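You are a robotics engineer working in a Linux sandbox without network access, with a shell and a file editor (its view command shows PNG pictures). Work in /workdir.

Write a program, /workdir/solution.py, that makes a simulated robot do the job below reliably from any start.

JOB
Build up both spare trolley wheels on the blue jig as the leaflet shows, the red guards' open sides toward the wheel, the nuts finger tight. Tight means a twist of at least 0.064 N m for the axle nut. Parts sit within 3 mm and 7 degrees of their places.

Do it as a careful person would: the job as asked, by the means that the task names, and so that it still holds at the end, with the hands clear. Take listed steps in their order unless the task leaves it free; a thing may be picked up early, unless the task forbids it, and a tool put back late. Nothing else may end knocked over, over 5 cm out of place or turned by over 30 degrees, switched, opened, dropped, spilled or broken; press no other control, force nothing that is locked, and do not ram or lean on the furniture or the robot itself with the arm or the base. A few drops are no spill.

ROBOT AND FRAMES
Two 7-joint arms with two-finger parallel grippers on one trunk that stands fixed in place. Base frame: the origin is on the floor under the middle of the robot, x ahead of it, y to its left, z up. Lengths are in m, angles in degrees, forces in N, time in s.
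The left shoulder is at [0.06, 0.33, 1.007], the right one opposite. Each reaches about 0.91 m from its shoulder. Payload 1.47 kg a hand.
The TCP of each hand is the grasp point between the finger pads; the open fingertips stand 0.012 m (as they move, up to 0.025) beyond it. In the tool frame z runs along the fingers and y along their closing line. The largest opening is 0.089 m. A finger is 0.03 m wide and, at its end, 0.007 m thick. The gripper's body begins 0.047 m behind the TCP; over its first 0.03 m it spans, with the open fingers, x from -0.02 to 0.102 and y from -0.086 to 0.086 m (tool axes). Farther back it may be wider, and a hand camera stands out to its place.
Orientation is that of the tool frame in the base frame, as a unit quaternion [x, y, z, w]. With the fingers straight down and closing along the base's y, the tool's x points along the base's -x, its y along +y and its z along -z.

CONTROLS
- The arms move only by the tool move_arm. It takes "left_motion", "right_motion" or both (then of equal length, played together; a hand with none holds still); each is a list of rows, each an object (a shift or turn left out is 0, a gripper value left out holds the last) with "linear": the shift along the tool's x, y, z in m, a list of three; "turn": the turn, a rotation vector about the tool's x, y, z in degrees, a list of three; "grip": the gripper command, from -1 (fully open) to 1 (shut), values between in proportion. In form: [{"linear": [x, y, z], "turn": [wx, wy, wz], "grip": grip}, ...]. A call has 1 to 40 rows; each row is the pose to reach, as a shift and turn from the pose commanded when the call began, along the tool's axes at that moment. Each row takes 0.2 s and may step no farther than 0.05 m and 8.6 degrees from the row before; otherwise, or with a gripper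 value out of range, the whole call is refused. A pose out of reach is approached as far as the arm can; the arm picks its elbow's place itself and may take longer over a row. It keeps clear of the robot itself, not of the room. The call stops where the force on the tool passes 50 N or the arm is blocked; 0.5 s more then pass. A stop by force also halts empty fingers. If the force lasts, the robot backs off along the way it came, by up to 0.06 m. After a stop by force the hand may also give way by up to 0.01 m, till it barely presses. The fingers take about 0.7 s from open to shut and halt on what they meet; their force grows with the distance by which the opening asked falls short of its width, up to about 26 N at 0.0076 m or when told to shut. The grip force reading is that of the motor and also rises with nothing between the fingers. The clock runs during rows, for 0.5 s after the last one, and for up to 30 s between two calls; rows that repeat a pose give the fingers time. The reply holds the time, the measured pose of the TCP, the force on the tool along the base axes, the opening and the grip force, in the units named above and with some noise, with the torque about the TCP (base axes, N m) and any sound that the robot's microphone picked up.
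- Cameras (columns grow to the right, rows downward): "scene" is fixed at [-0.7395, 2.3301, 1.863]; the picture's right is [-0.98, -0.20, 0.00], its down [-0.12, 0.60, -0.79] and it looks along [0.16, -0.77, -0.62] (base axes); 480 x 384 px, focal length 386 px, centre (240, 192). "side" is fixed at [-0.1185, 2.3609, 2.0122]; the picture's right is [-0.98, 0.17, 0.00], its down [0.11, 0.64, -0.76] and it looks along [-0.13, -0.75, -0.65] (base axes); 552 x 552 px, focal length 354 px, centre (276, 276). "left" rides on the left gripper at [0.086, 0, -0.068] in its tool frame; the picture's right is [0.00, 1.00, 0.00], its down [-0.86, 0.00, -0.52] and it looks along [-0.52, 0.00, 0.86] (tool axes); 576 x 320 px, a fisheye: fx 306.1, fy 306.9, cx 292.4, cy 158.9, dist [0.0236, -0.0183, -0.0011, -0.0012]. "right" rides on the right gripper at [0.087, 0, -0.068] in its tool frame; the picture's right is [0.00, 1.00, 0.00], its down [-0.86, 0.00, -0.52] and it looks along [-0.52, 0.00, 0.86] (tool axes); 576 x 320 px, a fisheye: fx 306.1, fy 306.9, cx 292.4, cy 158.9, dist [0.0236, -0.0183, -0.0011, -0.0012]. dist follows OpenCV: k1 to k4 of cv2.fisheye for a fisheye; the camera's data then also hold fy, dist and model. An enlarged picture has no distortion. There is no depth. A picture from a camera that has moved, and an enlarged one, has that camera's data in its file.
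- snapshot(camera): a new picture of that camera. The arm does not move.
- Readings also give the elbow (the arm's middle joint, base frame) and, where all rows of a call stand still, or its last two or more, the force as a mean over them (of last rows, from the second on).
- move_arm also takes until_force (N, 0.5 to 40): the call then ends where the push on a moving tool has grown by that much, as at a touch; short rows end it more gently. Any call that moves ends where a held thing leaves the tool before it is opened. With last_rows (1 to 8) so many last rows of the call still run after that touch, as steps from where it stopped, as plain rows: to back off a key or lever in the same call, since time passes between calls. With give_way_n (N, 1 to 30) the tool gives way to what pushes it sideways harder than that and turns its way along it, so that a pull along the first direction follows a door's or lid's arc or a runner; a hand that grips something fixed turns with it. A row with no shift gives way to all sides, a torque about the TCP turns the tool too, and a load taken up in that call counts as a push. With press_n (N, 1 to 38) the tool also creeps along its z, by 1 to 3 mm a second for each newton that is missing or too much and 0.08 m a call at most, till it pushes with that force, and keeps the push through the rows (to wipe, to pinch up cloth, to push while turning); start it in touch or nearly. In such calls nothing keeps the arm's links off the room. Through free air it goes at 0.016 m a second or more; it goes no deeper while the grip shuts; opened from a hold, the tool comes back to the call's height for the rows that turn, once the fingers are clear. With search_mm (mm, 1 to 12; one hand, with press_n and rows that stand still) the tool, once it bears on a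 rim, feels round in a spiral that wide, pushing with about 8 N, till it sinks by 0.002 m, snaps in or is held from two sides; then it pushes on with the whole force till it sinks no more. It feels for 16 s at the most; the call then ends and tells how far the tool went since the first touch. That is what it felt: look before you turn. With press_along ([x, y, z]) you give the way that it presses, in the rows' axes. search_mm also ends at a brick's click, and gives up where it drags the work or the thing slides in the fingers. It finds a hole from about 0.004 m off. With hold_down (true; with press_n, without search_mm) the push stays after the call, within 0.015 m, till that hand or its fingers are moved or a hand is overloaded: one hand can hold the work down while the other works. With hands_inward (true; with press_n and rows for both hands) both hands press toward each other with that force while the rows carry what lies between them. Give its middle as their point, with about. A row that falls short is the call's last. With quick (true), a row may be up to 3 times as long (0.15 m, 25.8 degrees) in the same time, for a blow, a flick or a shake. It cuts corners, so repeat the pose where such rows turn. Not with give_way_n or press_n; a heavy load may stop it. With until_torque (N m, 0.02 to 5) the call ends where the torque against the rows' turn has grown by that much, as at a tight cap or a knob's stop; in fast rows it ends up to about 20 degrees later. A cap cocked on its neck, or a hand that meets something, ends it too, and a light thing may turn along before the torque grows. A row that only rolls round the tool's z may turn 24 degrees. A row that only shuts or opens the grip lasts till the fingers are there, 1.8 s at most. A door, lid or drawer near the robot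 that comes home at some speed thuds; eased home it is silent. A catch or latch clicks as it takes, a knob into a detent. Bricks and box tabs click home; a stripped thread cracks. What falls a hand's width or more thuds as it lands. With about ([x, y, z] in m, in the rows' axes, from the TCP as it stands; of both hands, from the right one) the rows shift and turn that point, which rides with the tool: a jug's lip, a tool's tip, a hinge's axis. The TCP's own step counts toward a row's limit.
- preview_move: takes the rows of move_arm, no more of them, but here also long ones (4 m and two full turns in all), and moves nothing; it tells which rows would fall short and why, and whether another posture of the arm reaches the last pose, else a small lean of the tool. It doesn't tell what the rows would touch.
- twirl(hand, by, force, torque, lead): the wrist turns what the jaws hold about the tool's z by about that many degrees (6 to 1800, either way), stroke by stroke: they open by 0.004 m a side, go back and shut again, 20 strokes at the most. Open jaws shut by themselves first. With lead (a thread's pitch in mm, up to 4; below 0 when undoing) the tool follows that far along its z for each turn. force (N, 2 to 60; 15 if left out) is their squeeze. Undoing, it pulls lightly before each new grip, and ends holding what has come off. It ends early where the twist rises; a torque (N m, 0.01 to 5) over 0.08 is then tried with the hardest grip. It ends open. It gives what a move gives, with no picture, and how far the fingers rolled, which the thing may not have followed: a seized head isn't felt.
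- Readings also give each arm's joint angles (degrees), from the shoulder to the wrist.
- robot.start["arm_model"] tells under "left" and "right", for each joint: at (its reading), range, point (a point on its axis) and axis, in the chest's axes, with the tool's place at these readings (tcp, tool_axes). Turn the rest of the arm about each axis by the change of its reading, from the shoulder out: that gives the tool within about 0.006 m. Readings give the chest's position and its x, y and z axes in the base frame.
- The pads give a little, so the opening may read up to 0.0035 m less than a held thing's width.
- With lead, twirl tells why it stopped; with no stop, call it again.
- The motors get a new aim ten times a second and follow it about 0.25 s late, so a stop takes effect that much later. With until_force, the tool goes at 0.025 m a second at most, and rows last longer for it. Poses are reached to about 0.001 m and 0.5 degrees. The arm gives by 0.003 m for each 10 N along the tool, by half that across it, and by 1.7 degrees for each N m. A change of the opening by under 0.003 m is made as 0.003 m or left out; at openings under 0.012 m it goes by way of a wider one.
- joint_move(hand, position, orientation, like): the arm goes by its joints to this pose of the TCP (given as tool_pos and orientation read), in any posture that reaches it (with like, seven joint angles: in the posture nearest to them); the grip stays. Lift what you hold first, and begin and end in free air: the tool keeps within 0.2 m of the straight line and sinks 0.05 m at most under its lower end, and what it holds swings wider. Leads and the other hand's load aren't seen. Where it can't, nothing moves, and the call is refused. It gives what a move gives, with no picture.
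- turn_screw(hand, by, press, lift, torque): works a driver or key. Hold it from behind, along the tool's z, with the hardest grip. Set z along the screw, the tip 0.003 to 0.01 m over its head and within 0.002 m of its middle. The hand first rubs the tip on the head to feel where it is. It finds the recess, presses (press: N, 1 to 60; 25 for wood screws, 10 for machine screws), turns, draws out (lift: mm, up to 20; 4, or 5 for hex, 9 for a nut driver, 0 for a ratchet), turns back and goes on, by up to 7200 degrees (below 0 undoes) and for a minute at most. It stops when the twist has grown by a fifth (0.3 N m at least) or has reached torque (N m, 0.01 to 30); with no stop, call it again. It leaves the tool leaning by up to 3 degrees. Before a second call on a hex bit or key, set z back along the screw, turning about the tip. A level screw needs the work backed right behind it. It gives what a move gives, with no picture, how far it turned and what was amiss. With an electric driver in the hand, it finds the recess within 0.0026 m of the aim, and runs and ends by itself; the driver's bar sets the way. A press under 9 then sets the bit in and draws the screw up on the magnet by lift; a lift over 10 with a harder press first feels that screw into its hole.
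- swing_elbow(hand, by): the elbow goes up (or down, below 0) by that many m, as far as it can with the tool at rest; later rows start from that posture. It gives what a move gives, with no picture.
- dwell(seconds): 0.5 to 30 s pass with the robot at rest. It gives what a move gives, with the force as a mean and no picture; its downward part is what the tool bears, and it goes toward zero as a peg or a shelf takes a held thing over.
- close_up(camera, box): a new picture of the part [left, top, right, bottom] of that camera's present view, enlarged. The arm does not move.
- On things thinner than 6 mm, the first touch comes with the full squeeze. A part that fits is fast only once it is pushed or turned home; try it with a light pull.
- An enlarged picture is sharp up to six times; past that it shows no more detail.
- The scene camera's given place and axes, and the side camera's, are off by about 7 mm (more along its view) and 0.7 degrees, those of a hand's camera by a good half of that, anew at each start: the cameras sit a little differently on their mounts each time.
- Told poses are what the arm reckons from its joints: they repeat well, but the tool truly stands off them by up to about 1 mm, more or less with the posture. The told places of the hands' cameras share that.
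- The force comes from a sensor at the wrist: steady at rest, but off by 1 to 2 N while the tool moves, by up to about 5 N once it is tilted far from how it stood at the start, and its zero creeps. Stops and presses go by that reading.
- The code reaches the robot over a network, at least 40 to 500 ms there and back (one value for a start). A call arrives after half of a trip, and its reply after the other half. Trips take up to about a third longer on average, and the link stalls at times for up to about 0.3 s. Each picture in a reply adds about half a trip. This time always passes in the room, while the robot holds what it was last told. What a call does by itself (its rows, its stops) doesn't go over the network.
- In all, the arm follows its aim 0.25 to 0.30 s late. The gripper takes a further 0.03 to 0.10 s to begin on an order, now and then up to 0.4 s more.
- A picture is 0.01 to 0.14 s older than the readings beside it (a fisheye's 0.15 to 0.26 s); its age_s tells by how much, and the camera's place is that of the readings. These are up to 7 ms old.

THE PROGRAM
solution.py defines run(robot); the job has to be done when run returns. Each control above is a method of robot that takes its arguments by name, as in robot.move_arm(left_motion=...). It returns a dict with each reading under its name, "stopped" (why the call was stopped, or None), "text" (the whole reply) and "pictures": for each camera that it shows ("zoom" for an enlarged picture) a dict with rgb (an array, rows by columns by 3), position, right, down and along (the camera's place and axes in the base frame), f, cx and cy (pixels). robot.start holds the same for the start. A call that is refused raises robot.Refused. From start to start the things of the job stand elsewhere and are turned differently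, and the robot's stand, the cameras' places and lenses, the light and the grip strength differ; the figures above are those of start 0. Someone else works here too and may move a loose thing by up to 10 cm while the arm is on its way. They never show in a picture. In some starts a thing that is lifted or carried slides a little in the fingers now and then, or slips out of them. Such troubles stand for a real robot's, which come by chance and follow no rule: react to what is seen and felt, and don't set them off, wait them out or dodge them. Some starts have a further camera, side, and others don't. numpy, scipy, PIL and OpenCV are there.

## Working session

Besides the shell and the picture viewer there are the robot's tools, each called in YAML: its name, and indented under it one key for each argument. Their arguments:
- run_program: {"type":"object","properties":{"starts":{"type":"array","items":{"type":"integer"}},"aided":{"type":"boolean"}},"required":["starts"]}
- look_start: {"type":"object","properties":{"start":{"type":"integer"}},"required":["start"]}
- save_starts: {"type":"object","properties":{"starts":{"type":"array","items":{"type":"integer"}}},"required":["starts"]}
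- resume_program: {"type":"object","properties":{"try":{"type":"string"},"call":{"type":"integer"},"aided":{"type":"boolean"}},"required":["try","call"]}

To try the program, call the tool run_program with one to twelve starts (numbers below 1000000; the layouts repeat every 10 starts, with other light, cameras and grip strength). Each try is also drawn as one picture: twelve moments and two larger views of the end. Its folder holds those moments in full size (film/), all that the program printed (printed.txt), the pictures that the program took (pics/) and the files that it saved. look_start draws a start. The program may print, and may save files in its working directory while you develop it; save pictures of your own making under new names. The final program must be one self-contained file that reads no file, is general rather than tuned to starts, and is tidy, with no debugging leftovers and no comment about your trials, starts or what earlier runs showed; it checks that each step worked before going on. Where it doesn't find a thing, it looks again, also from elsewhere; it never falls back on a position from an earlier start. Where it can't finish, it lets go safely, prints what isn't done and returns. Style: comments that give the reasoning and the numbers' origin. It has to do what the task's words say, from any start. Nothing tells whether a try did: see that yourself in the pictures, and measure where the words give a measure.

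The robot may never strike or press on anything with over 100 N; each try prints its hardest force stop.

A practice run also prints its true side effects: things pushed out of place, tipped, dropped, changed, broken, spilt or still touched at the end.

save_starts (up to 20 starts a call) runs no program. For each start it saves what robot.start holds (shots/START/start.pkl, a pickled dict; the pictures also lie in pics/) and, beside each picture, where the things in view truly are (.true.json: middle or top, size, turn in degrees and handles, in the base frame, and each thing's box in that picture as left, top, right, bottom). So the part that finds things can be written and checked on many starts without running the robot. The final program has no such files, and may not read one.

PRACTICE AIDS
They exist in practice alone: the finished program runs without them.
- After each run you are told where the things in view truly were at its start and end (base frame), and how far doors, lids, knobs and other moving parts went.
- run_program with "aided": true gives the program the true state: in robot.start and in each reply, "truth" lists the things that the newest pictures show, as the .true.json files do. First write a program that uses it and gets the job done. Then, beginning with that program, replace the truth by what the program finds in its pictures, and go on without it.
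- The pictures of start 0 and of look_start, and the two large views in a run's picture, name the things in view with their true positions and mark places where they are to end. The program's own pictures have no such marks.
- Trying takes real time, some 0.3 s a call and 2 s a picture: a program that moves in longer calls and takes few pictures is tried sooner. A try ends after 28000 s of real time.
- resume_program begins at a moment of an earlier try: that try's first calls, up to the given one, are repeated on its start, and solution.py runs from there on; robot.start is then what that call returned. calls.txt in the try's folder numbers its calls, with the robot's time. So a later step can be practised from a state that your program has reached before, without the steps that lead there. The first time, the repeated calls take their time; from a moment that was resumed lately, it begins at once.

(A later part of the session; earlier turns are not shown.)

run_program:
  starts: [100,101,102,103,104,105,106,107,108,109,110,111]

```text
start 100: the program ran to its end; ended at 1425 s after 512 calls; force stops 0; side effects: none; picture: runs/031_start100/film.png
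truly, at the start (base frame, m): axle bolt middle [0.605, -0.129, 0.761], turned -22.0 degrees; thread guard middle [0.595, 0.256, 0.762], turned 13.0 degrees; thread guard middle [0.679, 0.276, 0.756], turned 13.0 degrees; ball bearing middle [0.628, -0.225, 0.761], turned 10.0 degrees; ball bearing middle [0.637, -0.28, 0.761], turned 10.0 degrees; brass spacer middle [0.685, -0.215, 0.763], turned 10.0 degrees; spare wheel middle [0.81, 0.03, 0.752], turned -119.0 degrees; axle bolt middle [0.562, -0.358, 0.761], turned -72.0 degrees; thread guard middle [0.615, 0.172, 0.762], turned 13.0 degrees; thread guard middle [0.699, 0.192, 0.756], turned 13.0 degrees; ball bearing middle [0.647, -0.335, 0.761], turned 10.0 degrees; ball bearing middle [0.657, -0.39, 0.761], turned 10.0 degrees; brass spacer middle [0.695, -0.27, 0.763], turned 10.0 degrees; spare wheel middle [0.904, 0.173, 0.752], turned -93.0 degrees; axle nut middle [0.704, -0.325, 0.761], turned 10.0 degrees; axle nut middle [0.714, -0.38, 0.761], turned 10.0 degrees
truly, at the end (base frame, m): axle bolt middle [0.685, 0.03, 0.781], turned -34.0 degrees; thread guard middle [0.685, 0.03, 0.769], turned -6.0 degrees; thread guard middle [0.685, 0.03, 0.79], turned -170.0 degrees; ball bearing middle [0.685, 0.03, 0.771], turned 26.0 degrees; ball bearing middle [0.685, 0.03, 0.788], turned 40.0 degrees; brass spacer middle [0.685, -0.1, 0.78], turned 6.0 degrees; spare wheel middle [0.685, 0.03, 0.78], turned -129.0 degrees; axle bolt middle [0.685, -0.1, 0.781], turned -34.0 degrees; thread guard middle [0.685, -0.1, 0.769], turned -18.0 degrees; thread guard middle [0.685, -0.1, 0.79], turned -54.0 degrees; ball bearing middle [0.685, -0.1, 0.788], turned 20.0 degrees; ball bearing middle [0.685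, -0.1, 0.771], turned 24.0 degrees; brass spacer middle [0.685, 0.03, 0.78], turned 32.0 degrees; spare wheel middle [0.685, -0.1, 0.78], turned -127.0 degrees; axle nut middle [0.685, -0.1, 0.799], turned -134.0 degrees; axle nut middle [0.685, 0.03, 0.799], turned -124.0 degrees
RES search
RES press upper bearing -0.5 [-1.8 -1.3  6.5]
RES press upper guard -0.6 [-1.5 -1.1  6.8]
Done: both wheels are built up and their nuts are tight.

start 101: the program ran to its end; ended at 1597 s after 577 calls; force stops 0; side effects: none; picture: runs/031_start101/film.png
truly, at the start (base frame, m): axle bolt middle [0.526, -0.061, 0.761], turned 122.0 degrees; thread guard middle [0.596, 0.305, 0.762], turned -10.0 degrees; thread guard middle [0.681, 0.29, 0.756], turned -10.0 degrees; ball bearing middle [0.607, -0.237, 0.761], turned -6.0 degrees; ball bearing middle [0.601, -0.293, 0.761], turned -6.0 degrees; brass spacer middle [0.665, -0.243, 0.763], turned -6.0 degrees; spare wheel middle [0.815, 0.028, 0.752], turned -178.0 degrees; axle bolt middle [0.808, -0.148, 0.761], turned 57.0 degrees; thread guard middle [0.581, 0.221, 0.762], turned -10.0 degrees; thread guard middle [0.665, 0.205, 0.756], turned -10.0 degrees; ball bearing middle [0.595, -0.348, 0.761], turned -6.0 degrees; ball bearing middle [0.589, -0.404, 0.761], turned -6.0 degrees; brass spacer middle [0.659, -0.299, 0.763], turned -6.0 degrees; spare wheel middle [0.862, 0.208, 0.752], turned 61.0 degrees; axle nut middle [0.652, -0.355, 0.761], turned -6.0 degrees; axle nut middle [0.646, -0.41, 0.761], turned -6.0 degrees
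truly, at the end (base frame, m): axle bolt middle [0.685, 0.03, 0.781], turned 146.0 degrees; thread guard middle [0.685, -0.1, 0.769], turned -44.0 degrees; thread guard middle [0.685, 0.03, 0.79], turned 1.0 degrees; ball bearing middle [0.685, 0.03, 0.771], turned 5.0 degrees; ball bearing middle [0.685, -0.1, 0.788], turned 143.0 degrees; brass spacer middle [0.685, 0.03, 0.78], turned -14.0 degrees; spare wheel middle [0.685, 0.03, 0.78], turned 163.0 degrees; axle bolt middle [0.685, -0.1, 0.781], turned 87.0 degrees; thread guard middle [0.685, 0.03, 0.769], turned -80.0 degrees; thread guard middle [0.685, -0.1, 0.79], turned -77.0 degrees; ball bearing middle [0.685, 0.03, 0.788], turned -14.0 degrees; ball bearing middle [0.685, -0.1, 0.771], turned 56.0 degrees; brass spacer middle [0.685, -0.1, 0.78], turned -6.0 degrees; spare wheel middle [0.685, -0.099, 0.78], turned 29.0 degrees; axle nut middle [0.685, 0.03, 0.799], turned 176.0 degrees; axle nut middle [0.685, -0.1, 0.799], turned -134.0 degrees
RES trouble lower guard left it slipped out of the fingers 156
RES trouble lower bearing right it slipped out of the fingers 236
RES trouble lower bearing right it slipped out of the fingers 253
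RES trouble upper bearing right it slipped out of the fingers 397
RES press upper bearing -0.4 [-3.1 -0.7  8.5]
RES press upper guard -0.4 [-2.7 -1.4  6.9]
Done: both wheels are built up and their nuts are tight.

start 102: the program ran to its end; ended at 1203 s after 440 calls; force stops 0; side effects: none; picture: runs/031_start102/film.png
truly, at the start (base frame, m): axle bolt middle [0.572, -0.383, 0.761], turned 110.0 degrees; thread guard middle [0.615, 0.279, 0.762], turned -29.0 degrees; thread guard middle [0.69, 0.237, 0.756], turned -29.0 degrees; ball bearing middle [0.648, -0.203, 0.761], turned -7.0 degrees; ball bearing middle [0.641, -0.259, 0.761], turned -7.0 degrees; spare wheel middle [0.831, -0.054, 0.752], turned 171.0 degrees; axle bolt middle [0.699, -0.436, 0.761], turned 153.0 degrees; thread guard middle [0.573, 0.204, 0.762], turned -29.0 degrees; thread guard middle [0.649, 0.162, 0.756], turned -29.0 degrees; ball bearing middle [0.635, -0.314, 0.761], turned -7.0 degrees; ball bearing middle [0.628, -0.37, 0.761], turned -7.0 degrees; brass spacer middle [0.699, -0.266, 0.763], turned -7.0 degrees; spare wheel middle [0.915, 0.18, 0.752], turned -32.0 degrees; axle nut middle [0.692, -0.321, 0.761], turned -7.0 degrees; axle nut middle [0.686, -0.377, 0.761], turned -7.0 degrees; axle parts board middle [0.695, -0.293, 0.751], turned -97.0 degrees
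truly, at the end (base frame, m): axle bolt middle [0.685, 0.03, 0.781], turned 150.0 degrees; thread guard middle [0.685, 0.03, 0.769], turned -50.0 degrees; thread guard middle [0.69, 0.237, 0.756], turned -29.0 degrees; ball bearing middle [0.685, -0.1, 0.771], turned 6.0 degrees; ball bearing middle [0.511, -0.431, 0.751], turned 66.0 degrees; brass spacer middle [0.685, -0.1, 0.78], turned 128.0 degrees; spare wheel middle [0.685, 0.03, 0.78], turned -179.0 degrees; axle bolt middle [0.685, -0.1, 0.781], turned -150.0 degrees; thread guard middle [0.685, -0.1, 0.769], turned -54.0 degrees; thread guard middle [0.649, 0.162, 0.756], turned -29.0 degrees; ball bearing middle [0.685, 0.03, 0.771], turned 19.0 degrees; ball bearing middle [0.628, -0.37, 0.761], turned -7.0 degrees; brass spacer middle [0.685, 0.03, 0.78], turned 29.0 degrees; spare wheel middle [0.685, -0.1, 0.78], turned -56.0 degrees; axle nut middle [0.692, -0.321, 0.761], turned -7.0 degrees; axle nut middle [0.686, -0.377, 0.761], turned -7.0 degrees
RES search
RES trouble spacer left it slipped out of the fingers 242
RES trouble spacer right it slipped out of the fingers 280
RES trouble upper bearing left it slipped out of the fingers 362
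RES tuck 1 431
RES LEANT 433 ['the right forearm leant on something, up to 17 N']
RES LEANT 434 ['the right forearm leant on something, up to 17 N']
RES LEANT 435 ['the right forearm leant on something, up to 33 N', 'hardest press of base, trunk or arm so far: 33 N']
RES trouble upper bearing left the fingers did not close on it 435
RES LEANT 436 ['the right forearm leant on something, up to 40 N', 'hardest press of base, trunk or arm so far: 37 N', 'stops so far: 1', 'stopped in row 2 (right hand): the arm was blocked; the commanded pose is now the measured one']
Not done: left upper bearing, right upper bearing, left upper guard, right upper guard, left nut, right nut.  At the first: the right arm met something.
RES tuck 1 438

start 103: the program ran to its end; ended at 1376 s after 492 calls; force stops 0; side effects: none; picture: runs/031_start103/film.png
truly, at the start (base frame, m): axle bolt middle [0.565, -0.097, 0.761], turned 19.0 degrees; thread guard middle [0.59, 0.315, 0.762], turned -7.0 degrees; thread guard middle [0.676, 0.305, 0.756], turned -7.0 degrees; ball bearing middle [0.658, -0.202, 0.761], turned -6.0 degrees; ball bearing middle [0.652, -0.257, 0.761], turned -6.0 degrees; brass spacer middle [0.715, -0.208, 0.763], turned -6.0 degrees; spare wheel middle [0.817, -0.018, 0.752], turned 46.0 degrees; axle bolt middle [0.564, -0.165, 0.761], turned -10.0 degrees; thread guard middle [0.58, 0.23, 0.762], turned -7.0 degrees; thread guard middle [0.665, 0.22, 0.756], turned -7.0 degrees; ball bearing middle [0.645, -0.313, 0.761], turned -6.0 degrees; ball bearing middle [0.639, -0.369, 0.761], turned -6.0 degrees; brass spacer middle [0.709, -0.264, 0.763], turned -6.0 degrees; spare wheel middle [0.883, 0.285, 0.752], turned 156.0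 degrees; axle nut middle [0.703, -0.319, 0.761], turned -6.0 degrees; axle nut middle [0.697, -0.375, 0.761], turned -6.0 degrees
truly, at the end (base frame, m): axle bolt middle [0.685, 0.03, 0.781], turned 26.0 degrees; thread guard middle [0.685, -0.1, 0.769], turned -47.0 degrees; thread guard middle [0.685, 0.03, 0.79], turned 46.0 degrees; ball bearing middle [0.685, 0.03, 0.771], turned 11.0 degrees; ball bearing middle [0.685, -0.1, 0.788], turned 4.0 degrees; brass spacer middle [0.685, -0.1, 0.78], turned -8.0 degrees; spare wheel middle [0.685, 0.03, 0.78], turned 49.0 degrees; axle bolt middle [0.685, -0.1, 0.781], turned -34.0 degrees; thread guard middle [0.685, 0.03, 0.769], turned -19.0 degrees; thread guard middle [0.685, -0.1, 0.79], turned 151.0 degrees; ball bearing middle [0.685, 0.03, 0.788], turned 31.0 degrees; ball bearing middle [0.685, -0.1, 0.771], turned 13.0 degrees; brass spacer middle [0.685, 0.03, 0.78], turned 7.0 degrees; spare wheel middle [0.685, -0.1, 0.78], turned 125.0 degrees; axle nut middle [0.685, 0.03, 0.799], turned 177.0 degrees; axle nut middle [0.685, -0.1, 0.799], turned 166.0 degrees
RES press upper bearing -0.1 [-1.5 -0.7  7.4]
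RES press upper guard -0.3 [-1.6 -0.6  7. ]
Done: both wheels are built up and their nuts are tight.

start 104: the program ran to its end; ended at 1406 s after 496 calls; force stops 0; side effects: none; picture: runs/031_start104/film.png
truly, at the start (base frame, m): axle bolt middle [0.769, -0.276, 0.761], turned -74.0 degrees; thread guard middle [0.604, 0.176, 0.762], turned -14.0 degrees; thread guard middle [0.687, 0.155, 0.756], turned -14.0 degrees; ball bearing middle [0.54, -0.324, 0.761], turned 0.0 degrees; ball bearing middle [0.54, -0.38, 0.761], turned 0.0 degrees; brass spacer middle [0.598, -0.324, 0.763], turned 0.0 degrees; spare wheel middle [0.82, -0.086, 0.752], turned -150.0 degrees; axle bolt middle [0.82, -0.535, 0.761], turned -104.0 degrees; thread guard middle [0.583, 0.092, 0.762], turned -14.0 degrees; thread guard middle [0.666, 0.072, 0.756], turned -14.0 degrees; ball bearing middle [0.54, -0.436, 0.761], turned 0.0 degrees; ball bearing middle [0.54, -0.492, 0.761], turned 0.0 degrees; brass spacer middle [0.598, -0.38, 0.763], turned 0.0 degrees; spare wheel middle [0.868, 0.131, 0.752], turned 100.0 degrees; axle nut middle [0.598, -0.436, 0.761], turned 0.0 degrees; axle nut middle [0.598, -0.492, 0.761], turned 0.0 degrees
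truly, at the end (base frame, m): axle bolt middle [0.685, -0.07, 0.781], turned -34.0 degrees; thread guard middle [0.685, -0.2, 0.769], turned -53.0 degrees; thread guard middle [0.685, -0.2, 0.79], turned -73.0 degrees; ball bearing middle [0.685, -0.2, 0.771], turned 9.0 degrees; ball bearing middle [0.685, -0.2, 0.788], turned 8.0 degrees; brass spacer middle [0.685, -0.07, 0.78], turned 9.0 degrees; spare wheel middle [0.685, -0.07, 0.78], turned -155.0 degrees; axle bolt middle [0.685, -0.2, 0.781], turned -94.0 degrees; thread guard middle [0.685, -0.07, 0.769], turned -39.0 degrees; thread guard middle [0.685, -0.07, 0.79], turned -1.0 degrees; brass spacer middle [0.685, -0.2, 0.78], turned 8.0 degrees; spare wheel middle [0.685, -0.2, 0.78], turned 69.0 degrees; axle nut middle [0.685, -0.2, 0.799], turned -142.0 degrees; axle nut middle [0.685, -0.07, 0.799], turned -131.0 degrees; axle parts board middle [0.598, -0.408, 0.751], turned -90.0 degrees; pink box left front ear middle [0.564, 0.426, 0.741], turned to -0.0 degrees (shut 90.0, open 0.0)
truly, parts that move: pink box left front ear turns from 90 (shut) to 0 (open) degrees: -0 at the start, -0 to -0 on the way, -0 at the end
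RES search
Done: both wheels are built up and their nuts are tight.

start 105: the program ran to its end; ended at 1468 s after 486 calls; force stops 0; side effects: none; picture: runs/031_start105/film.png
truly, at the start (base frame, m): axle bolt middle [0.558, -0.333, 0.761], turned -95.0 degrees; thread guard middle [0.582, 0.177, 0.762], turned -7.0 degrees; thread guard middle [0.667, 0.167, 0.756], turned -7.0 degrees; ball bearing middle [0.633, -0.321, 0.761], turned 4.0 degrees; ball bearing middle [0.636, -0.376, 0.761], turned 4.0 degrees; brass spacer middle [0.69, -0.317, 0.763], turned 4.0 degrees; spare wheel middle [0.545, -0.077, 0.752], turned -83.0 degrees; axle bolt middle [0.552, -0.462, 0.761], turned -105.0 degrees; thread guard middle [0.571, 0.092, 0.762], turned -7.0 degrees; thread guard middle [0.657, 0.081, 0.756], turned -7.0 degrees; ball bearing middle [0.64, -0.432, 0.761], turned 4.0 degrees; ball bearing middle [0.643, -0.488, 0.761], turned 4.0 degrees; brass spacer middle [0.694, -0.373, 0.763], turned 4.0 degrees; spare wheel middle [0.815, -0.032, 0.752], turned 98.0 degrees; axle nut middle [0.697, -0.429, 0.761], turned 4.0 degrees; axle nut middle [0.701, -0.485, 0.761], turned 4.0 degrees
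truly, at the end (base frame, m): axle bolt middle [0.685, -0.07, 0.781], turned -94.0 degrees; thread guard middle [0.685, -0.07, 0.769], turned -35.0 degrees; thread guard middle [0.685, -0.07, 0.79], turned 1.0 degrees; ball bearing middle [0.685, -0.2, 0.771], turned 12.0 degrees; ball bearing middle [0.685, -0.2, 0.788], turned 6.0 degrees; brass spacer middle [0.685, -0.07, 0.78], turned 15.0 degrees; spare wheel middle [0.685, -0.2, 0.78], turned -109.0 degrees; axle bolt middle [0.685, -0.2, 0.781], turned -94.0 degrees; thread guard middle [0.685, -0.2, 0.769], turned -40.0 degrees; thread guard middle [0.685, -0.2, 0.79], turned 17.0 degrees; ball bearing middle [0.685, -0.07, 0.788], turned 22.0 degrees; brass spacer middle [0.685, -0.2, 0.78], turned 7.0 degrees; spare wheel middle [0.685, -0.07, 0.78], turned 94.0 degrees; axle nut middle [0.685, -0.2, 0.799], turned -142.0 degrees; axle nut middle [0.685, -0.07, 0.799], turned -132.0 degrees; pink box left front ear middle [0.564, 0.426, 0.741], turned to -0.0 degrees (shut 90.0, open 0.0)
truly, parts that move: pink box left front ear turns from 90 (shut) to 0 (open) degrees: -0 at the start, -0 to -0 on the way, -0 at the end
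Done: both wheels are built up and their nuts are tight.

start 106: the program ran to its end; ended at 1371 s after 492 calls; force stops 0; side effects: none; picture: runs/031_start106/film.png
truly, at the start (base frame, m): axle bolt middle [0.531, -0.38, 0.761], turned 62.0 degrees; thread guard middle [0.596, 0.281, 0.762], turned 14.0 degrees; thread guard middle [0.679, 0.302, 0.756], turned 14.0 degrees; ball bearing middle [0.584, -0.215, 0.761], turned 5.0 degrees; ball bearing middle [0.589, -0.27, 0.761], turned 5.0 degrees; brass spacer middle [0.642, -0.209, 0.763], turned 5.0 degrees; spare wheel middle [0.821, 0.035, 0.752], turned 59.0 degrees; axle bolt middle [0.867, -0.301, 0.761], turned 145.0 degrees; thread guard middle [0.617, 0.198, 0.762], turned 14.0 degrees; thread guard middle [0.7, 0.219, 0.756], turned 14.0 degrees; ball bearing middle [0.594, -0.326, 0.761], turned 5.0 degrees; ball bearing middle [0.599, -0.382, 0.761], turned 5.0 degrees; brass spacer middle [0.647, -0.265, 0.763], turned 5.0 degrees; spare wheel middle [0.889, 0.195, 0.752], turned 18.0 degrees; axle nut middle [0.652, -0.321, 0.761], turned 5.0 degrees; axle nut middle [0.657, -0.377, 0.761], turned 5.0 degrees
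truly, at the end (base frame, m): axle bolt middle [0.685, -0.1, 0.781], turned 86.0 degrees; thread guard middle [0.685, 0.03, 0.769], turned -15.0 degrees; thread guard middle [0.685, 0.03, 0.79], turned 94.0 degrees; ball bearing middle [0.685, 0.03, 0.771], turned 5.0 degrees; ball bearing middle [0.685, -0.1, 0.788], turned 13.0 degrees; brass spacer middle [0.685, -0.1, 0.78], turned 7.0 degrees; spare wheel middle [0.685, 0.03, 0.78], turned 43.0 degrees; axle bolt middle [0.685, 0.03, 0.781], turned 146.0 degrees; thread guard middle [0.685, -0.1, 0.769], turned -11.0 degrees; thread guard middle [0.685, -0.1, 0.79], turned 31.0 degrees; ball bearing middle [0.685, -0.1, 0.771], turned 21.0 degrees; ball bearing middle [0.685, 0.03, 0.788], turned 8.0 degrees; brass spacer middle [0.685, 0.03, 0.78], turned 5.0 degrees; spare wheel middle [0.685, -0.1, 0.78], turned -13.0 degrees; axle nut middle [0.685, 0.03, 0.799], turned -124.0 degrees; axle nut middle [0.685, -0.1, 0.799], turned -134.0 degrees
RES press upper bearing -0.1 [-1.3 -1.1  6.6]
RES press upper bearing -0.3 [-2.3 -0.6  8.3]
Done: both wheels are built up and their nuts are tight.

start 107: the program ran to its end; ended at 1398 s after 516 calls; force stops 0; side effects: none; picture: runs/031_start107/film.png
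truly, at the start (base frame, m): 
truly, at the end (base frame, m): axle bolt middle [0.685, -0.02, 0.781], turned -94.0 degrees; thread guard middle [0.685, -0.15, 0.769], turned -65.0 degrees; thread guard middle [0.685, -0.02, 0.79], turned 117.0 degrees; ball bearing middle [0.685, -0.02, 0.771], turned 5.0 degrees; ball bearing middle [0.685, -0.02, 0.788], turned -59.0 degrees; brass spacer middle [0.685, -0.15, 0.78], turned -17.0 degrees; spare wheel middle [0.685, -0.02, 0.78], turned -5.0 degrees; axle bolt middle [0.685, -0.15, 0.781], turned -154.0 degrees; thread guard middle [0.685, -0.02, 0.769], turned -48.0 degrees; thread guard middle [0.685, -0.15, 0.79], turned -53.0 degrees; ball bearing middle [0.685, -0.15, 0.788], turned -47.0 degrees; ball bearing middle [0.685, -0.15, 0.771], turned 14.0 degrees; brass spacer middle [0.685, -0.02, 0.78], turned -24.0 degrees; spare wheel middle [0.685, -0.15, 0.78], turned -143.0 degrees; axle nut middle [0.685, -0.02, 0.799], turned 177.0 degrees; axle nut middle [0.685, -0.15, 0.799], turned -138.0 degrees
Done: both wheels are built up and their nuts are tight.

start 108: the program ran to its end; ended at 1462 s after 519 calls; force stops 0; side effects: none; picture: runs/031_start108/film.png
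truly, at the start (base frame, m): axle bolt middle [0.567, -0.157, 0.761], turned 65.0 degrees; thread guard middle [0.562, 0.288, 0.762], turned -2.0 degrees; thread guard middle [0.648, 0.286, 0.756], turned -2.0 degrees; ball bearing middle [0.673, -0.208, 0.761], turned -1.0 degrees; ball bearing middle [0.672, -0.264, 0.761], turned -1.0 degrees; brass spacer middle [0.731, -0.209, 0.763], turned -1.0 degrees; spare wheel middle [0.874, 0.154, 0.752], turned -124.0 degrees; axle bolt middle [0.553, -0.088, 0.761], turned -7.0 degrees; thread guard middle [0.56, 0.202, 0.762], turned -2.0 degrees; thread guard middle [0.646, 0.2, 0.756], turned -2.0 degrees; ball bearing middle [0.671, -0.32, 0.761], turned -1.0 degrees; ball bearing middle [0.671, -0.376, 0.761], turned -1.0 degrees; brass spacer middle [0.73, -0.265, 0.763], turned -1.0 degrees; spare wheel middle [0.908, 0.29, 0.752], turned 172.0 degrees; axle nut middle [0.729, -0.321, 0.761], turned -1.0 degrees; axle nut middle [0.729, -0.377, 0.761], turned -1.0 degrees
truly, at the end (base frame, m): axle bolt middle [0.685, -0.1, 0.781], turned 86.0 degrees; thread guard middle [0.685, -0.1, 0.769], turned -37.0 degrees; thread guard middle [0.685, 0.03, 0.79], turned -108.0 degrees; ball bearing middle [0.685, 0.03, 0.771], turned -10.0 degrees; ball bearing middle [0.685, -0.1, 0.788], turned 11.0 degrees; brass spacer middle [0.685, -0.1, 0.78], turned 1.0 degrees; spare wheel middle [0.685, -0.1, 0.78], turned -156.0 degrees; axle bolt middle [0.685, 0.03, 0.781], turned 26.0 degrees; thread guard middle [0.685, 0.03, 0.769], turned -17.0 degrees; thread guard middle [0.685, -0.1, 0.79], turned 37.0 degrees; ball bearing middle [0.685, 0.03, 0.788], turned 43.0 degrees; ball bearing middle [0.685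, -0.1, 0.771], turned 21.0 degrees; brass spacer middle [0.685, 0.03, 0.78], turned 20.0 degrees; spare wheel middle [0.685, 0.03, 0.78], turned 148.0 degrees; axle nut middle [0.685, 0.03, 0.799], turned 176.0 degrees; axle nut middle [0.685, -0.1, 0.799], turned -134.0 degrees
RES search
RES trouble lower bearing left it slipped out of the fingers 200
RES trouble lower bearing left it slipped out of the fingers 217
Done: both wheels are built up and their nuts are tight.

start 109: the program ran to its end; ended at 1366 s after 516 calls; force stops 0; side effects: none; picture: runs/031_start109/film.png
truly, at the start (base frame, m): axle bolt middle [0.593, -0.227, 0.761], turned -105.0 degrees; thread guard middle [0.585, 0.176, 0.762], turned 16.0 degrees; thread guard middle [0.668, 0.2, 0.756], turned 16.0 degrees; ball bearing middle [0.612, -0.353, 0.761], turned 0.0 degrees; ball bearing middle [0.613, -0.409, 0.761], turned 0.0 degrees; brass spacer middle [0.67, -0.353, 0.763], turned 0.0 degrees; spare wheel middle [0.849, -0.001, 0.752], turned -95.0 degrees; axle bolt middle [0.703, -0.515, 0.771], turned 45.0 degrees; thread guard middle [0.609, 0.094, 0.762], turned 16.0 degrees; thread guard middle [0.692, 0.118, 0.756], turned 16.0 degrees; ball bearing middle [0.613, -0.465, 0.761], turned 0.0 degrees; ball bearing middle [0.614, -0.521, 0.761], turned 0.0 degrees; brass spacer middle [0.671, -0.409, 0.763], turned 0.0 degrees; spare wheel middle [0.896, 0.143, 0.752], turned 34.0 degrees; axle nut middle [0.671, -0.465, 0.761], turned 0.0 degrees; axle nut middle [0.672, -0.521, 0.761], turned 0.0 degrees
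truly, at the end (base frame, m): axle bolt middle [0.685, -0.07, 0.781], turned -94.0 degrees; thread guard middle [0.685, -0.2, 0.769], turned -23.0 degrees; thread guard middle [0.685, -0.07, 0.79], turned -138.0 degrees; ball bearing middle [0.685, -0.07, 0.788], turned -90.0 degrees; ball bearing middle [0.685, -0.2, 0.771], turned 21.0 degrees; brass spacer middle [0.685, -0.07, 0.78], turned -2.0 degrees; spare wheel middle [0.685, -0.07, 0.78], turned -109.0 degrees; axle bolt middle [0.685, -0.2, 0.781], turned 86.0 degrees; thread guard middle [0.685, -0.07, 0.769], turned -5.0 degrees; thread guard middle [0.685, -0.2, 0.79], turned 177.0 degrees; brass spacer middle [0.685, -0.2, 0.78], turned 6.0 degrees; spare wheel middle [0.685, -0.2, 0.78], turned 2.0 degrees; axle nut middle [0.685, -0.2, 0.799], turned -142.0 degrees; axle nut middle [0.685, -0.07, 0.799], turned -124.0 degrees; pink box left front ear middle [0.564, 0.426, 0.741], turned to -0.0 degrees (shut 90.0, open 0.0); pink box inner wall middle [0.675, 0.372, 0.741], turned to 0.0 degrees (shut 90.0, open 0.0)
truly, parts that move: pink box left front ear turns from 90 (shut) to 0 (open) degrees: -0 at the start, -0 to -0 on the way, -0 at the end; pink box inner wall turns from 90 (shut) to 0 (open) degrees: 0 at the start, 0 to 0 on the way, 0 at the end
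RES press wheel -0.5 [-3.3 -1.2  8. ]
RES press upper guard -0.5 [-1.8 -1.1  7.6]
RES press upper guard -0.5 [-2.4 -0.9  8.5]
Done: both wheels are built up and their nuts are tight.

start 110: the program ran to its end; ended at 1332 s after 490 calls; force stops 0; side effects: none; picture: runs/031_start110/film.png
truly, at the start (base frame, m): axle bolt middle [0.605, -0.129, 0.761], turned -22.0 degrees; thread guard middle [0.595, 0.256, 0.762], turned 13.0 degrees; thread guard middle [0.679, 0.276, 0.756], turned 13.0 degrees; ball bearing middle [0.628, -0.225, 0.761], turned 10.0 degrees; ball bearing middle [0.637, -0.28, 0.761], turned 10.0 degrees; brass spacer middle [0.685, -0.215, 0.763], turned 10.0 degrees; spare wheel middle [0.81, 0.03, 0.752], turned -119.0 degrees; axle bolt middle [0.562, -0.358, 0.761], turned -72.0 degrees; thread guard middle [0.615, 0.172, 0.762], turned 13.0 degrees; thread guard middle [0.699, 0.192, 0.756], turned 13.0 degrees; ball bearing middle [0.647, -0.335, 0.761], turned 10.0 degrees; ball bearing middle [0.657, -0.39, 0.761], turned 10.0 degrees; brass spacer middle [0.695, -0.27, 0.763], turned 10.0 degrees; spare wheel middle [0.904, 0.173, 0.752], turned -93.0 degrees; axle nut middle [0.704, -0.325, 0.761], turned 10.0 degrees; axle nut middle [0.714, -0.38, 0.761], turned 10.0 degrees
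truly, at the end (base frame, m): axle bolt middle [0.685, 0.03, 0.781], turned -34.0 degrees; thread guard middle [0.685, 0.03, 0.769], turned -1.0 degrees; thread guard middle [0.685, 0.03, 0.79], turned 110.0 degrees; ball bearing middle [0.685, 0.03, 0.771], turned 30.0 degrees; ball bearing middle [0.685, 0.03, 0.788], turned 18.0 degrees; brass spacer middle [0.685, -0.1, 0.78], turned 3.0 degrees; spare wheel middle [0.685, 0.03, 0.78], turned -124.0 degrees; axle bolt middle [0.685, -0.1, 0.781], turned -34.0 degrees; thread guard middle [0.685, -0.1, 0.769], turned -17.0 degrees; thread guard middle [0.685, -0.1, 0.79], turned 50.0 degrees; ball bearing middle [0.685, -0.1, 0.788], turned 4.0 degrees; ball bearing middle [0.685, -0.1, 0.771], turned 25.0 degrees; brass spacer middle [0.685, 0.03, 0.78], turned 19.0 degrees; spare wheel middle [0.685, -0.1, 0.78], turned -129.0 degrees; axle nut middle [0.685, 0.03, 0.799], turned -123.0 degrees; axle nut middle [0.685, -0.1, 0.799], turned -126.0 degrees
RES press wheel -0.5 [-1.8 -0.5  7.8]
Done: both wheels are built up and their nuts are tight.

start 111: the program ran to its end; ended at 1515 s after 499 calls; force stops 0; side effects: none; picture: runs/031_start111/film.png
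truly, at the start (base frame, m): axle bolt middle [0.526, -0.061, 0.761], turned 122.0 degrees; thread guard middle [0.596, 0.305, 0.762], turned -10.0 degrees; thread guard middle [0.681, 0.29, 0.756], turned -10.0 degrees; ball bearing middle [0.607, -0.237, 0.761], turned -6.0 degrees; ball bearing middle [0.601, -0.293, 0.761], turned -6.0 degrees; brass spacer middle [0.665, -0.243, 0.763], turned -6.0 degrees; spare wheel middle [0.815, 0.028, 0.752], turned -178.0 degrees; axle bolt middle [0.808, -0.148, 0.761], turned 57.0 degrees; thread guard middle [0.581, 0.221, 0.762], turned -10.0 degrees; thread guard middle [0.665, 0.205, 0.756], turned -10.0 degrees; ball bearing middle [0.595, -0.348, 0.761], turned -6.0 degrees; ball bearing middle [0.589, -0.404, 0.761], turned -6.0 degrees; brass spacer middle [0.659, -0.299, 0.763], turned -6.0 degrees; spare wheel middle [0.862, 0.208, 0.752], turned 61.0 degrees; axle nut middle [0.652, -0.355, 0.761], turned -6.0 degrees; axle nut middle [0.646, -0.41, 0.761], turned -6.0 degrees
truly, at the end (base frame, m): axle bolt middle [0.685, 0.03, 0.781], turned 146.0 degrees; thread guard middle [0.685, 0.03, 0.769], turned -41.0 degrees; thread guard middle [0.685, 0.03, 0.79], turned 50.0 degrees; ball bearing middle [0.685, 0.03, 0.788], turned 32.0 degrees; ball bearing middle [0.685, -0.1, 0.788], turned -45.0 degrees; brass spacer middle [0.685, -0.1, 0.78], turned -37.0 degrees; spare wheel middle [0.685, 0.03, 0.78], turned 170.0 degrees; axle bolt middle [0.685, -0.1, 0.781], turned 87.0 degrees; thread guard middle [0.685, -0.1, 0.769], turned -50.0 degrees; thread guard middle [0.685, -0.1, 0.79], turned -2.0 degrees; ball bearing middle [0.685, -0.1, 0.771], turned -5.0 degrees; ball bearing middle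 [0.685, 0.03, 0.771], turned 35.0 degrees; brass spacer middle [0.685, 0.03, 0.78], turned 12.0 degrees; spare wheel middle [0.685, -0.1, 0.78], turned 19.0 degrees; axle nut middle [0.685, 0.03, 0.799], turned 176.0 degrees; axle nut middle [0.685, -0.1, 0.799], turned -126.0 degrees
RES search
RES press upper bearing -0.1 [-2.1 -1.8  7. ]
RES press upper guard -0.4 [-1.8 -1.7  6.6]
Done: both wheels are built up and their nuts are tight.
```

```bash
cd /workdir; ls runs/031_start102/state*; grep -n "RES\|STEP" runs/031_start102/log.txt | tail -22; awk '/^#35[0-9]|^#36[0-9]/{f=1} f' runs/031_start102/log.txt | cut -c1-230 | tail -150 | grep -v "fit tile"
```

```text
runs/031_start102/state_103.pkl
runs/031_start102/state_126.pkl
runs/031_start102/state_147.pkl
runs/031_start102/state_168.pkl
runs/031_start102/state_189.pkl
runs/031_start102/state_210.pkl
runs/031_start102/state_231.pkl
runs/031_start102/state_269.pkl
runs/031_start102/state_307.pkl
runs/031_start102/state_329.pkl
runs/031_start102/state_351.pkl
181:STEP lower guard left
215:STEP lower guard right
249:STEP lower bearing left
283:STEP lower bearing right
317:STEP spacer left
332:RES trouble spacer left it slipped out of the fingers 242
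335:STEP spacer left
371:STEP spacer right
386:RES trouble spacer right it slipped out of the fingers 280
389:STEP spacer right
423:STEP wheel left
458:STEP wheel right
493:STEP upper bearing left
508:RES trouble upper bearing left it slipped out of the fingers 362
511:STEP upper bearing left
597:RES tuck 1 431
599:RES LEANT 433 ['the right forearm leant on something, up to 17 N']
601:RES LEANT 434 ['the right forearm leant on something, up to 17 N']
603:RES LEANT 435 ['the right forearm leant on something, up to 33 N', 'hardest press of base, trunk or arm so far: 33 N']
605:RES trouble upper bearing left the fingers did not close on it 435
606:RES LEANT 436 ['the right forearm leant on something, up to 40 N', 'hardest press of base, trunk or arm so far: 37 N', 'stops so far: 1', 'stopped in row 2 (right hand): the arm was blocked; the commanded pose is now the measured one']
611:RES tuck 1 438
#350 t910 move_arm left  [0.6362, -0.0671, 0.8499] F [-0.2, 0.3, 0.2] op 0.0887 g 0.0 J [30 45  6 74 -6 51  3] E0.202 
   fit seat BOLT_END [684.01 -99.98 761.67] yaw 0.0 tilt 0.5 sup 0.66 d095
   fit seat BOLT_END [683.69 -99.95 760.8 ] yaw 0.0 tilt 0.2 sup 0.72 d096
   seat BOLT_END [-0.28 -0.39  0.88] 0.1 [0.66, 0.72]
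   fit seat WHEEL [682.97 -99.71 767.52] yaw 29.9 tilt 0.3 sup 0.68 d097
   fit seat WHEEL [683.07 -99.65 767.22] yaw 29.9 tilt 0.3 sup 0.78 d098
   seat WHEEL [-0.68 -0.45  0.63] 0.12 [0.68, 0.78]
STEP upper bearing left
   plan right turn -2 lean 2 awk 2; end turn 0 lean 2 jig [-0.1  0.  27.7]
#352 t923 move_arm left  [0.5604, 0.3305, 1.0196] F [-0.3, 0.1, 0.1] op 0.0887 g 0.0 J [  7   4  -7 103   1  73  -1] E0.328 
#353 t924 joint_move left  [0.5599, 0.3298, 1.0196] F [-0.1, 0.1, 0.0] op 0.0887 g 0.0 J [-10   4  10 103  -1  73   0] E0.334 
#354 t928 move_arm right  [0.6034, -0.2622, 0.828] F [1.6, 1.7, -0.6] op 0.0316 g 0.0 J [ 23  24 -17 111  10  44  -5] E-0.279 
   fit first BEARING [ 640.53 -258.83  758.38] yaw 0.0 tilt 0.0 sup 0.67 d099
#356 t932 move_arm right  [0.6395, -0.2586, 0.8023] F [1.5, 1.9, -0.6] op 0.0316 g 0.0 J [ 21  33 -16 102  12  45  -6] E-0.272 
   fit second BEARING [ 640.62 -259.03  758.43] yaw -0.0 tilt 0.0 sup 0.60 d100
   fit both BEARING [ 640.57 -259.02  758.37] yaw -0.0 tilt 0.0 sup 0.47 
   plan right turn -2 lean 2 awk 2; end turn 0 lean 2 jig [-0.1  0.  27.7]
#358 t939 move_arm right  [0.6396, -0.2589, 0.7944] F [1.6, 1.6, -0.6] op 0.0316 g 0.0 J [ 20  34 -15 102  12  44  -6] E-0.271 
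#359 t940 move_arm right {'until_force': 6} [0.6395, -0.259, 0.786] F [1.7, 2.0, -0.5] op 0.0316 g 0.0 J [ 20  35 -15 102  13  43  -6] E-0.271 
#360 t942 move_arm right  [0.6394, -0.259, 0.7863] F [1.5, 1.9, -0.5] op 0.0216 g 28.0 J [ 20  34 -15 102  13  43  -6] E-0.271 
#361 t944 move_arm right {'until_force': 15} [0.64, -0.2588, 0.8] F [1.6, 1.6, -1.1] op 0.0216 g 28.0 J [ 20  33 -15 102  12  45  -6] E-0.272 
#362 t946 move_arm right  [0.5933, -0.2286, 0.8008] F [1.5, 1.2, -0.4] op 0.0 g 22.9 J [ 24  26 -15 113  10  40  -5] E-0.270 stopped in row 5 (right hand): the held thing left the tool; the commanded pose is now the measured one
RES trouble upper bearing left it slipped out of the fingers 362
#363 t947 move_arm right  [0.5932, -0.2286, 0.8007] F [1.3, 1.9, -0.8] op 0.0308 g 0.1 J [ 24  26 -15 113  10  40  -5] E-0.270 
#364 t949 move_arm right  [0.5931, -0.2284, 0.8998] F [1.5, 1.5, -0.9] op 0.0308 g 0.1 J [ 25  17 -16 108   6  54  -2] E-0.286 
STEP upper bearing left
#365 t951 move_arm right  [0.614, -0.1439, 0.8761] F [1.3, 1.6, -0.7] op 0.0887 g 0.1 J [ 45  22 -24 111 -10  38  60] E-0.237 
#367 t954 move_arm right  [0.5917, -0.2713, 0.8986] F [1.7, 2.0, -0.7] op 0.0887 g 0.0 J [ 27  16 -22 109   7  54  32] E-0.289 
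#369 t961 move_arm right  [0.5618, -0.2771, 0.8868] F [1.5, 1.6, -1.0] op 0.0887 g 0.2 J [ 32   8 -24 125  -4  40  41] E-0.302 
#371 t964 move_arm right  [0.5867, -0.1516, 0.8675] F [1.2, 1.8, -0.7] op 0.0887 g 0.1 J [ 51  17 -28 122 -30  30  80] E-0.245 
#373 t972 move_arm right  [0.5555, -0.1371, 0.8877] F [1.6, 1.8, -0.8] op 0.0887 g 0.1 J [ 42  14 -19 116  -4  45  56] E-0.265 
#375 t975 move_arm right  [0.539, -0.2672, 0.912] F [1.7, 1.4, -0.6] op 0.0887 g 0.1 J [ 27  11 -22 113   9  63  30] E-0.302 
#377 t993 move_arm right  [0.5252, -0.2995, 0.9057] F [1.7, 1.7, -0.6] op 0.0887 g 0.0 J [ 25   6 -21 120   3  58   2] E-0.314 
#379 t996 move_arm right  [0.5247, -0.1599, 0.9054] F [1.8, 1.9, -0.6] op 0.0887 g 0.1 J [ 32  11 -13 114   4  59  17] E-0.283 
   fit hunt BEARING [ 508.63 -231.65  789.02] yaw 0.4 tilt 65.4 sup 0.19 d107
#381 t1002 move_arm right  [0.6193, -0.2085, 0.8733] F [1.6, 1.7, -0.7] op 0.0887 g 0.0 J [ 42  19 -27 118 -16  31  60] E-0.255 
#383 t1005 move_arm right  [0.5957, -0.3354, 0.8936] F [1.7, 1.8, -0.5] op 0.0887 g 0.0 J [ 22  15 -24 113   5  49  27] E-0.303 
#385 t1023 move_arm right  [0.6484, -0.2781, 0.8852] F [1.6, 1.8, -0.3] op 0.0887 g 0.1 J [ 26  23 -22 105   3  45  35] E-0.276 
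#387 t1026 move_arm right  [0.6738, -0.1528, 0.8677] F [1.5, 2.1, -0.4] op 0.0887 g 0.0 J [ 47  31 -30 104 -15  31  66] E-0.208 
#389 t1033 move_arm right  [0.5889, -0.0847, 0.8893] F [1.7, 1.7, -0.6] op 0.0887 g 0.0 J [ 35  21 -10 105   0  46  25] E-0.249 
#391 t1036 move_arm right  [0.5892, -0.2242, 0.8892] F [1.6, 2.0, -0.4] op 0.0887 g 0.2 J [ 25  13 -14 116   2  43  11] E-0.291 
#393 t1053 move_arm right  [0.6115, -0.1847, 0.8839] F [1.7, 1.4, -0.3] op 0.0887 g 0.0 J [ 28  17 -13 114   1  38  15] E-0.278 
#395 t1056 move_arm right  [0.6116, -0.0451, 0.8834] F [1.9, 1.5, -0.3] op 0.0887 g 0.0 J [ 39  27 -12  99  -1  44  30] E-0.226 
   fit hunt BEARING [ 650.36 -120.4   794.72] yaw -0.5 tilt 77.5 sup 0.25 d114
#397 t1060 move_arm right  [0.5597, -0.2015, 0.8836] F [2.0, 1.8, -0.6] op 0.0887 g 0.1 J [ 40  10 -23 123  -8  40  54] E-0.283 
#399 t1063 move_arm right  [0.5417, -0.3296, 0.9071] F [2.1, 1.6, -0.4] op 0.0887 g 0.1 J [ 25   9 -27 116   7  59  24] E-0.312 
#401 t1079 move_arm right  [0.5394, -0.3293, 0.9084] F [2.4, 1.5, -0.6] op 0.0887 g 0.1 J [ 25   9 -27 116   7  60  24] E-0.312 
#403 t1082 move_arm right  [0.5575, -0.1995, 0.8851] F [1.8, 2.1, -0.8] op 0.0887 g 0.1 J [ 37  10 -21 122  -7  41  52] E-0.285 
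   fit hunt BEARING [ 515.61 -323.52  803.79] yaw 46.0 tilt 94.5 sup 0.18 d117
#405 t1087 move_arm right  [0.5309, -0.224, 0.9048] F [2.5, 1.4, -0.9] op 0.0887 g 0.1 J [ 30   8 -18 118   4  57  10] E-0.299 
#407 t1090 move_arm right  [0.5313, -0.0843, 0.9044] F [2.1, 1.9, -0.8] op 0.0887 g 0.2 J [ 40  17 -15 106   6  60  23] E-0.253 
#409 t1108 move_arm right  [0.6789, -0.2174, 0.865] F [1.9, 1.8, -0.5] op 0.0887 g 0.1 J [ 47  30 -36 111 -17  22  63] E-0.216 
#411 t1111 move_arm right  [0.6524, -0.3425, 0.8807] F [2.0, 1.9, -0.5] op 0.0887 g 0.0 J [ 22  22 -23 109   2  38  30] E-0.292 
#413 t1123 move_arm right  [0.6517, -0.2247, 0.8753] F [2.0, 2.0, -0.7] op 0.0887 g 0.0 J [ 23  20 -12 114   1  27  10] E-0.283 
#415 t1126 move_arm right  [0.6516, -0.0841, 0.8754] F [1.8, 1.8, -0.5] op 0.0887 g 0.1 J [ 38  28 -15 103  -2  32  27] E-0.231 
#417 t1144 move_arm right  [0.669, -0.0428, 0.8724] F [2.0, 1.5, -0.5] op 0.0887 g 0.1 J [ 41  33 -16  96  -4  32  32] E-0.209 
#419 t1147 move_arm right  [0.6685, -0.1831, 0.8727] F [1.9, 1.6, -0.6] op 0.0887 g 0.1 J [ 28  24 -14 111  -1  24  17] E-0.264 
   fit hunt BEARING [ 725.1  -116.57  799.31] yaw -2.9 tilt 86.8 sup 0.28 d124
#421 t1151 move_arm right  [0.5272, -0.1432, 0.8778] F [2.0, 1.8, -0.7] op 0.0887 g 0.0 J [ 52   8 -26 127 -19  37  71] E-0.275 
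#423 t1154 move_arm right  [0.5055, -0.2707, 0.8996] F [2.0, 1.7, -0.6] op 0.0887 g 0.0 J [ 39   1 -31 128   0  51  38] E-0.320 
#425 t1172 move_arm right  [0.4943, -0.2732, 0.9028] F [2.2, 1.8, -0.5] op 0.0887 g 0.0 J [ 39  -1 -32 129   1  53  37] E-0.326 
#427 t1175 move_arm right  [0.5141, -0.1443, 0.8802] F [2.0, 1.8, -0.4] op 0.0887 g 0.1 J [ 48   6 -22 129 -18  38  70] E-0.286 
   fit hunt BEARING [ 494.59 -252.18  754.81] yaw 179.9 tilt 108.3 sup 0.48 d127
   plan right turn -10 lean 40 awk 41; end turn 58 lean -32 stand [-9.7  0.  26.5]
#429 t1180 move_arm right  [0.5598, -0.3305, 1.0201] F [2.4, 1.7, -0.7] op 0.0887 g 0.2 J [ 31   5 -32 103   3  73  -2] E-0.319 
#430 t1182 joint_move right  [0.5599, -0.3304, 1.0202] F [2.4, 1.8, -0.6] op 0.0887 g 0.0 J [ 21   4 -22 103   2  73  -2] E-0.323 
#431 t1183 joint_move right  [0.5597, -0.3302, 1.02] F [2.2, 1.5, -0.7] op 0.0887 g 0.1 J [ 10   4 -10 103   1  72  -1] E-0.327 
RES tuck 1 431
#432 t1188 move_arm right  [0.4917, -0.2518, 0.7988] F [1.7, 1.8, -0.7] op 0.0316 g 0.0 J [-31  29  57 156  47 -47 -35] E-0.379 
RES LEANT 433 ['the right forearm leant on something, up to 17 N']
#433 t1190 move_arm right {'until_force': 6} [0.4926, -0.2507, 0.781] F [1.9, 1.8, -0.5] op 0.0316 g 0.0 J [-29  34  54 155  43 -52 -35] E-0.385 the right forearm leant on something, up to 17 N
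RES LEANT 434 ['the right forearm leant on something, up to 17 N']
#434 t1192 move_arm right  [0.4922, -0.2505, 0.7813] F [1.7, 2.0, -0.5] op 0.0 g 22.3 J [-29  34  54 155  43 -52 -35] E-0.385 the right forearm leant on something, up to 17 N
RES LEANT 435 ['the right forearm leant on something, up to 33 N', 'hardest press of base, trunk or arm so far: 33 N']
#435 t1194 move_arm right  [0.492, -0.2495, 0.7815] F [2.0, 1.9, -0.5] op 0.0308 g 0.1 J [-29  34  54 155  42 -52 -35] E-0.386 the right forearm leant on something, up to 33 N hardest press of base, trunk or arm so far: 33 N
RES trouble upper bearing left the fingers did not close on it 435
RES LEANT 436 ['the right forearm leant on something, up to 40 N', 'hardest press of base, trunk or arm so far: 37 N', 'stops so far: 1', 'stopped in row 2 (right hand): the arm was blocked; the commanded pose is now the measured 
#436 t1195 move_arm right  [0.4917, -0.2488, 0.7816] F [1.7, 1.8, -0.5] op 0.0308 g 0.0 J [-29  34  54 155  43 -52 -35] E-0.385 the right forearm leant on something, up to 40 N hardest press of base, trunk or arm so far: 37 N stop
Not done: left upper bearing, right upper bearing, left upper guard, right upper guard, left nut, right nut.  At the first: the right arm met something.
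#437 t1198 move_arm right  [0.4921, -0.2492, 0.8985] F [1.9, 2.0, -0.5] op 0.0308 g 0.1 J [-24 -14  46 161  34 -10 -11] E-0.282 hardest press of base, trunk or arm so far: 37 N stops so far: 1
#438 t1199 joint_move right  [0.492, -0.2492, 0.8984] F [1.8, 2.1, -0.3] op 0.0308 g 0.1 J [-24 -14  46 161  34 -10 -11] E-0.282 hardest press of base, trunk or arm so far: 37 N stops so far: 1
RES tuck 1 438
#439 t1201 move_arm right  [0.5604, -0.3298, 1.021] F [2.0, 2.4, -0.5] op 0.0308 g 0.0 J [-45   6  48 103  -5  73   4] E-0.350 hardest press of base, trunk or arm so far: 37 N stops so far: 1
#440 t1203 joint_move right  [0.5606, -0.3294, 1.0198] F [2.0, 1.7, -0.5] op 0.0308 g 0.1 J [ 19   5 -20 103   2  73  -1] E-0.323 hardest press of base, trunk or arm so far: 37 N stops so far: 1
```

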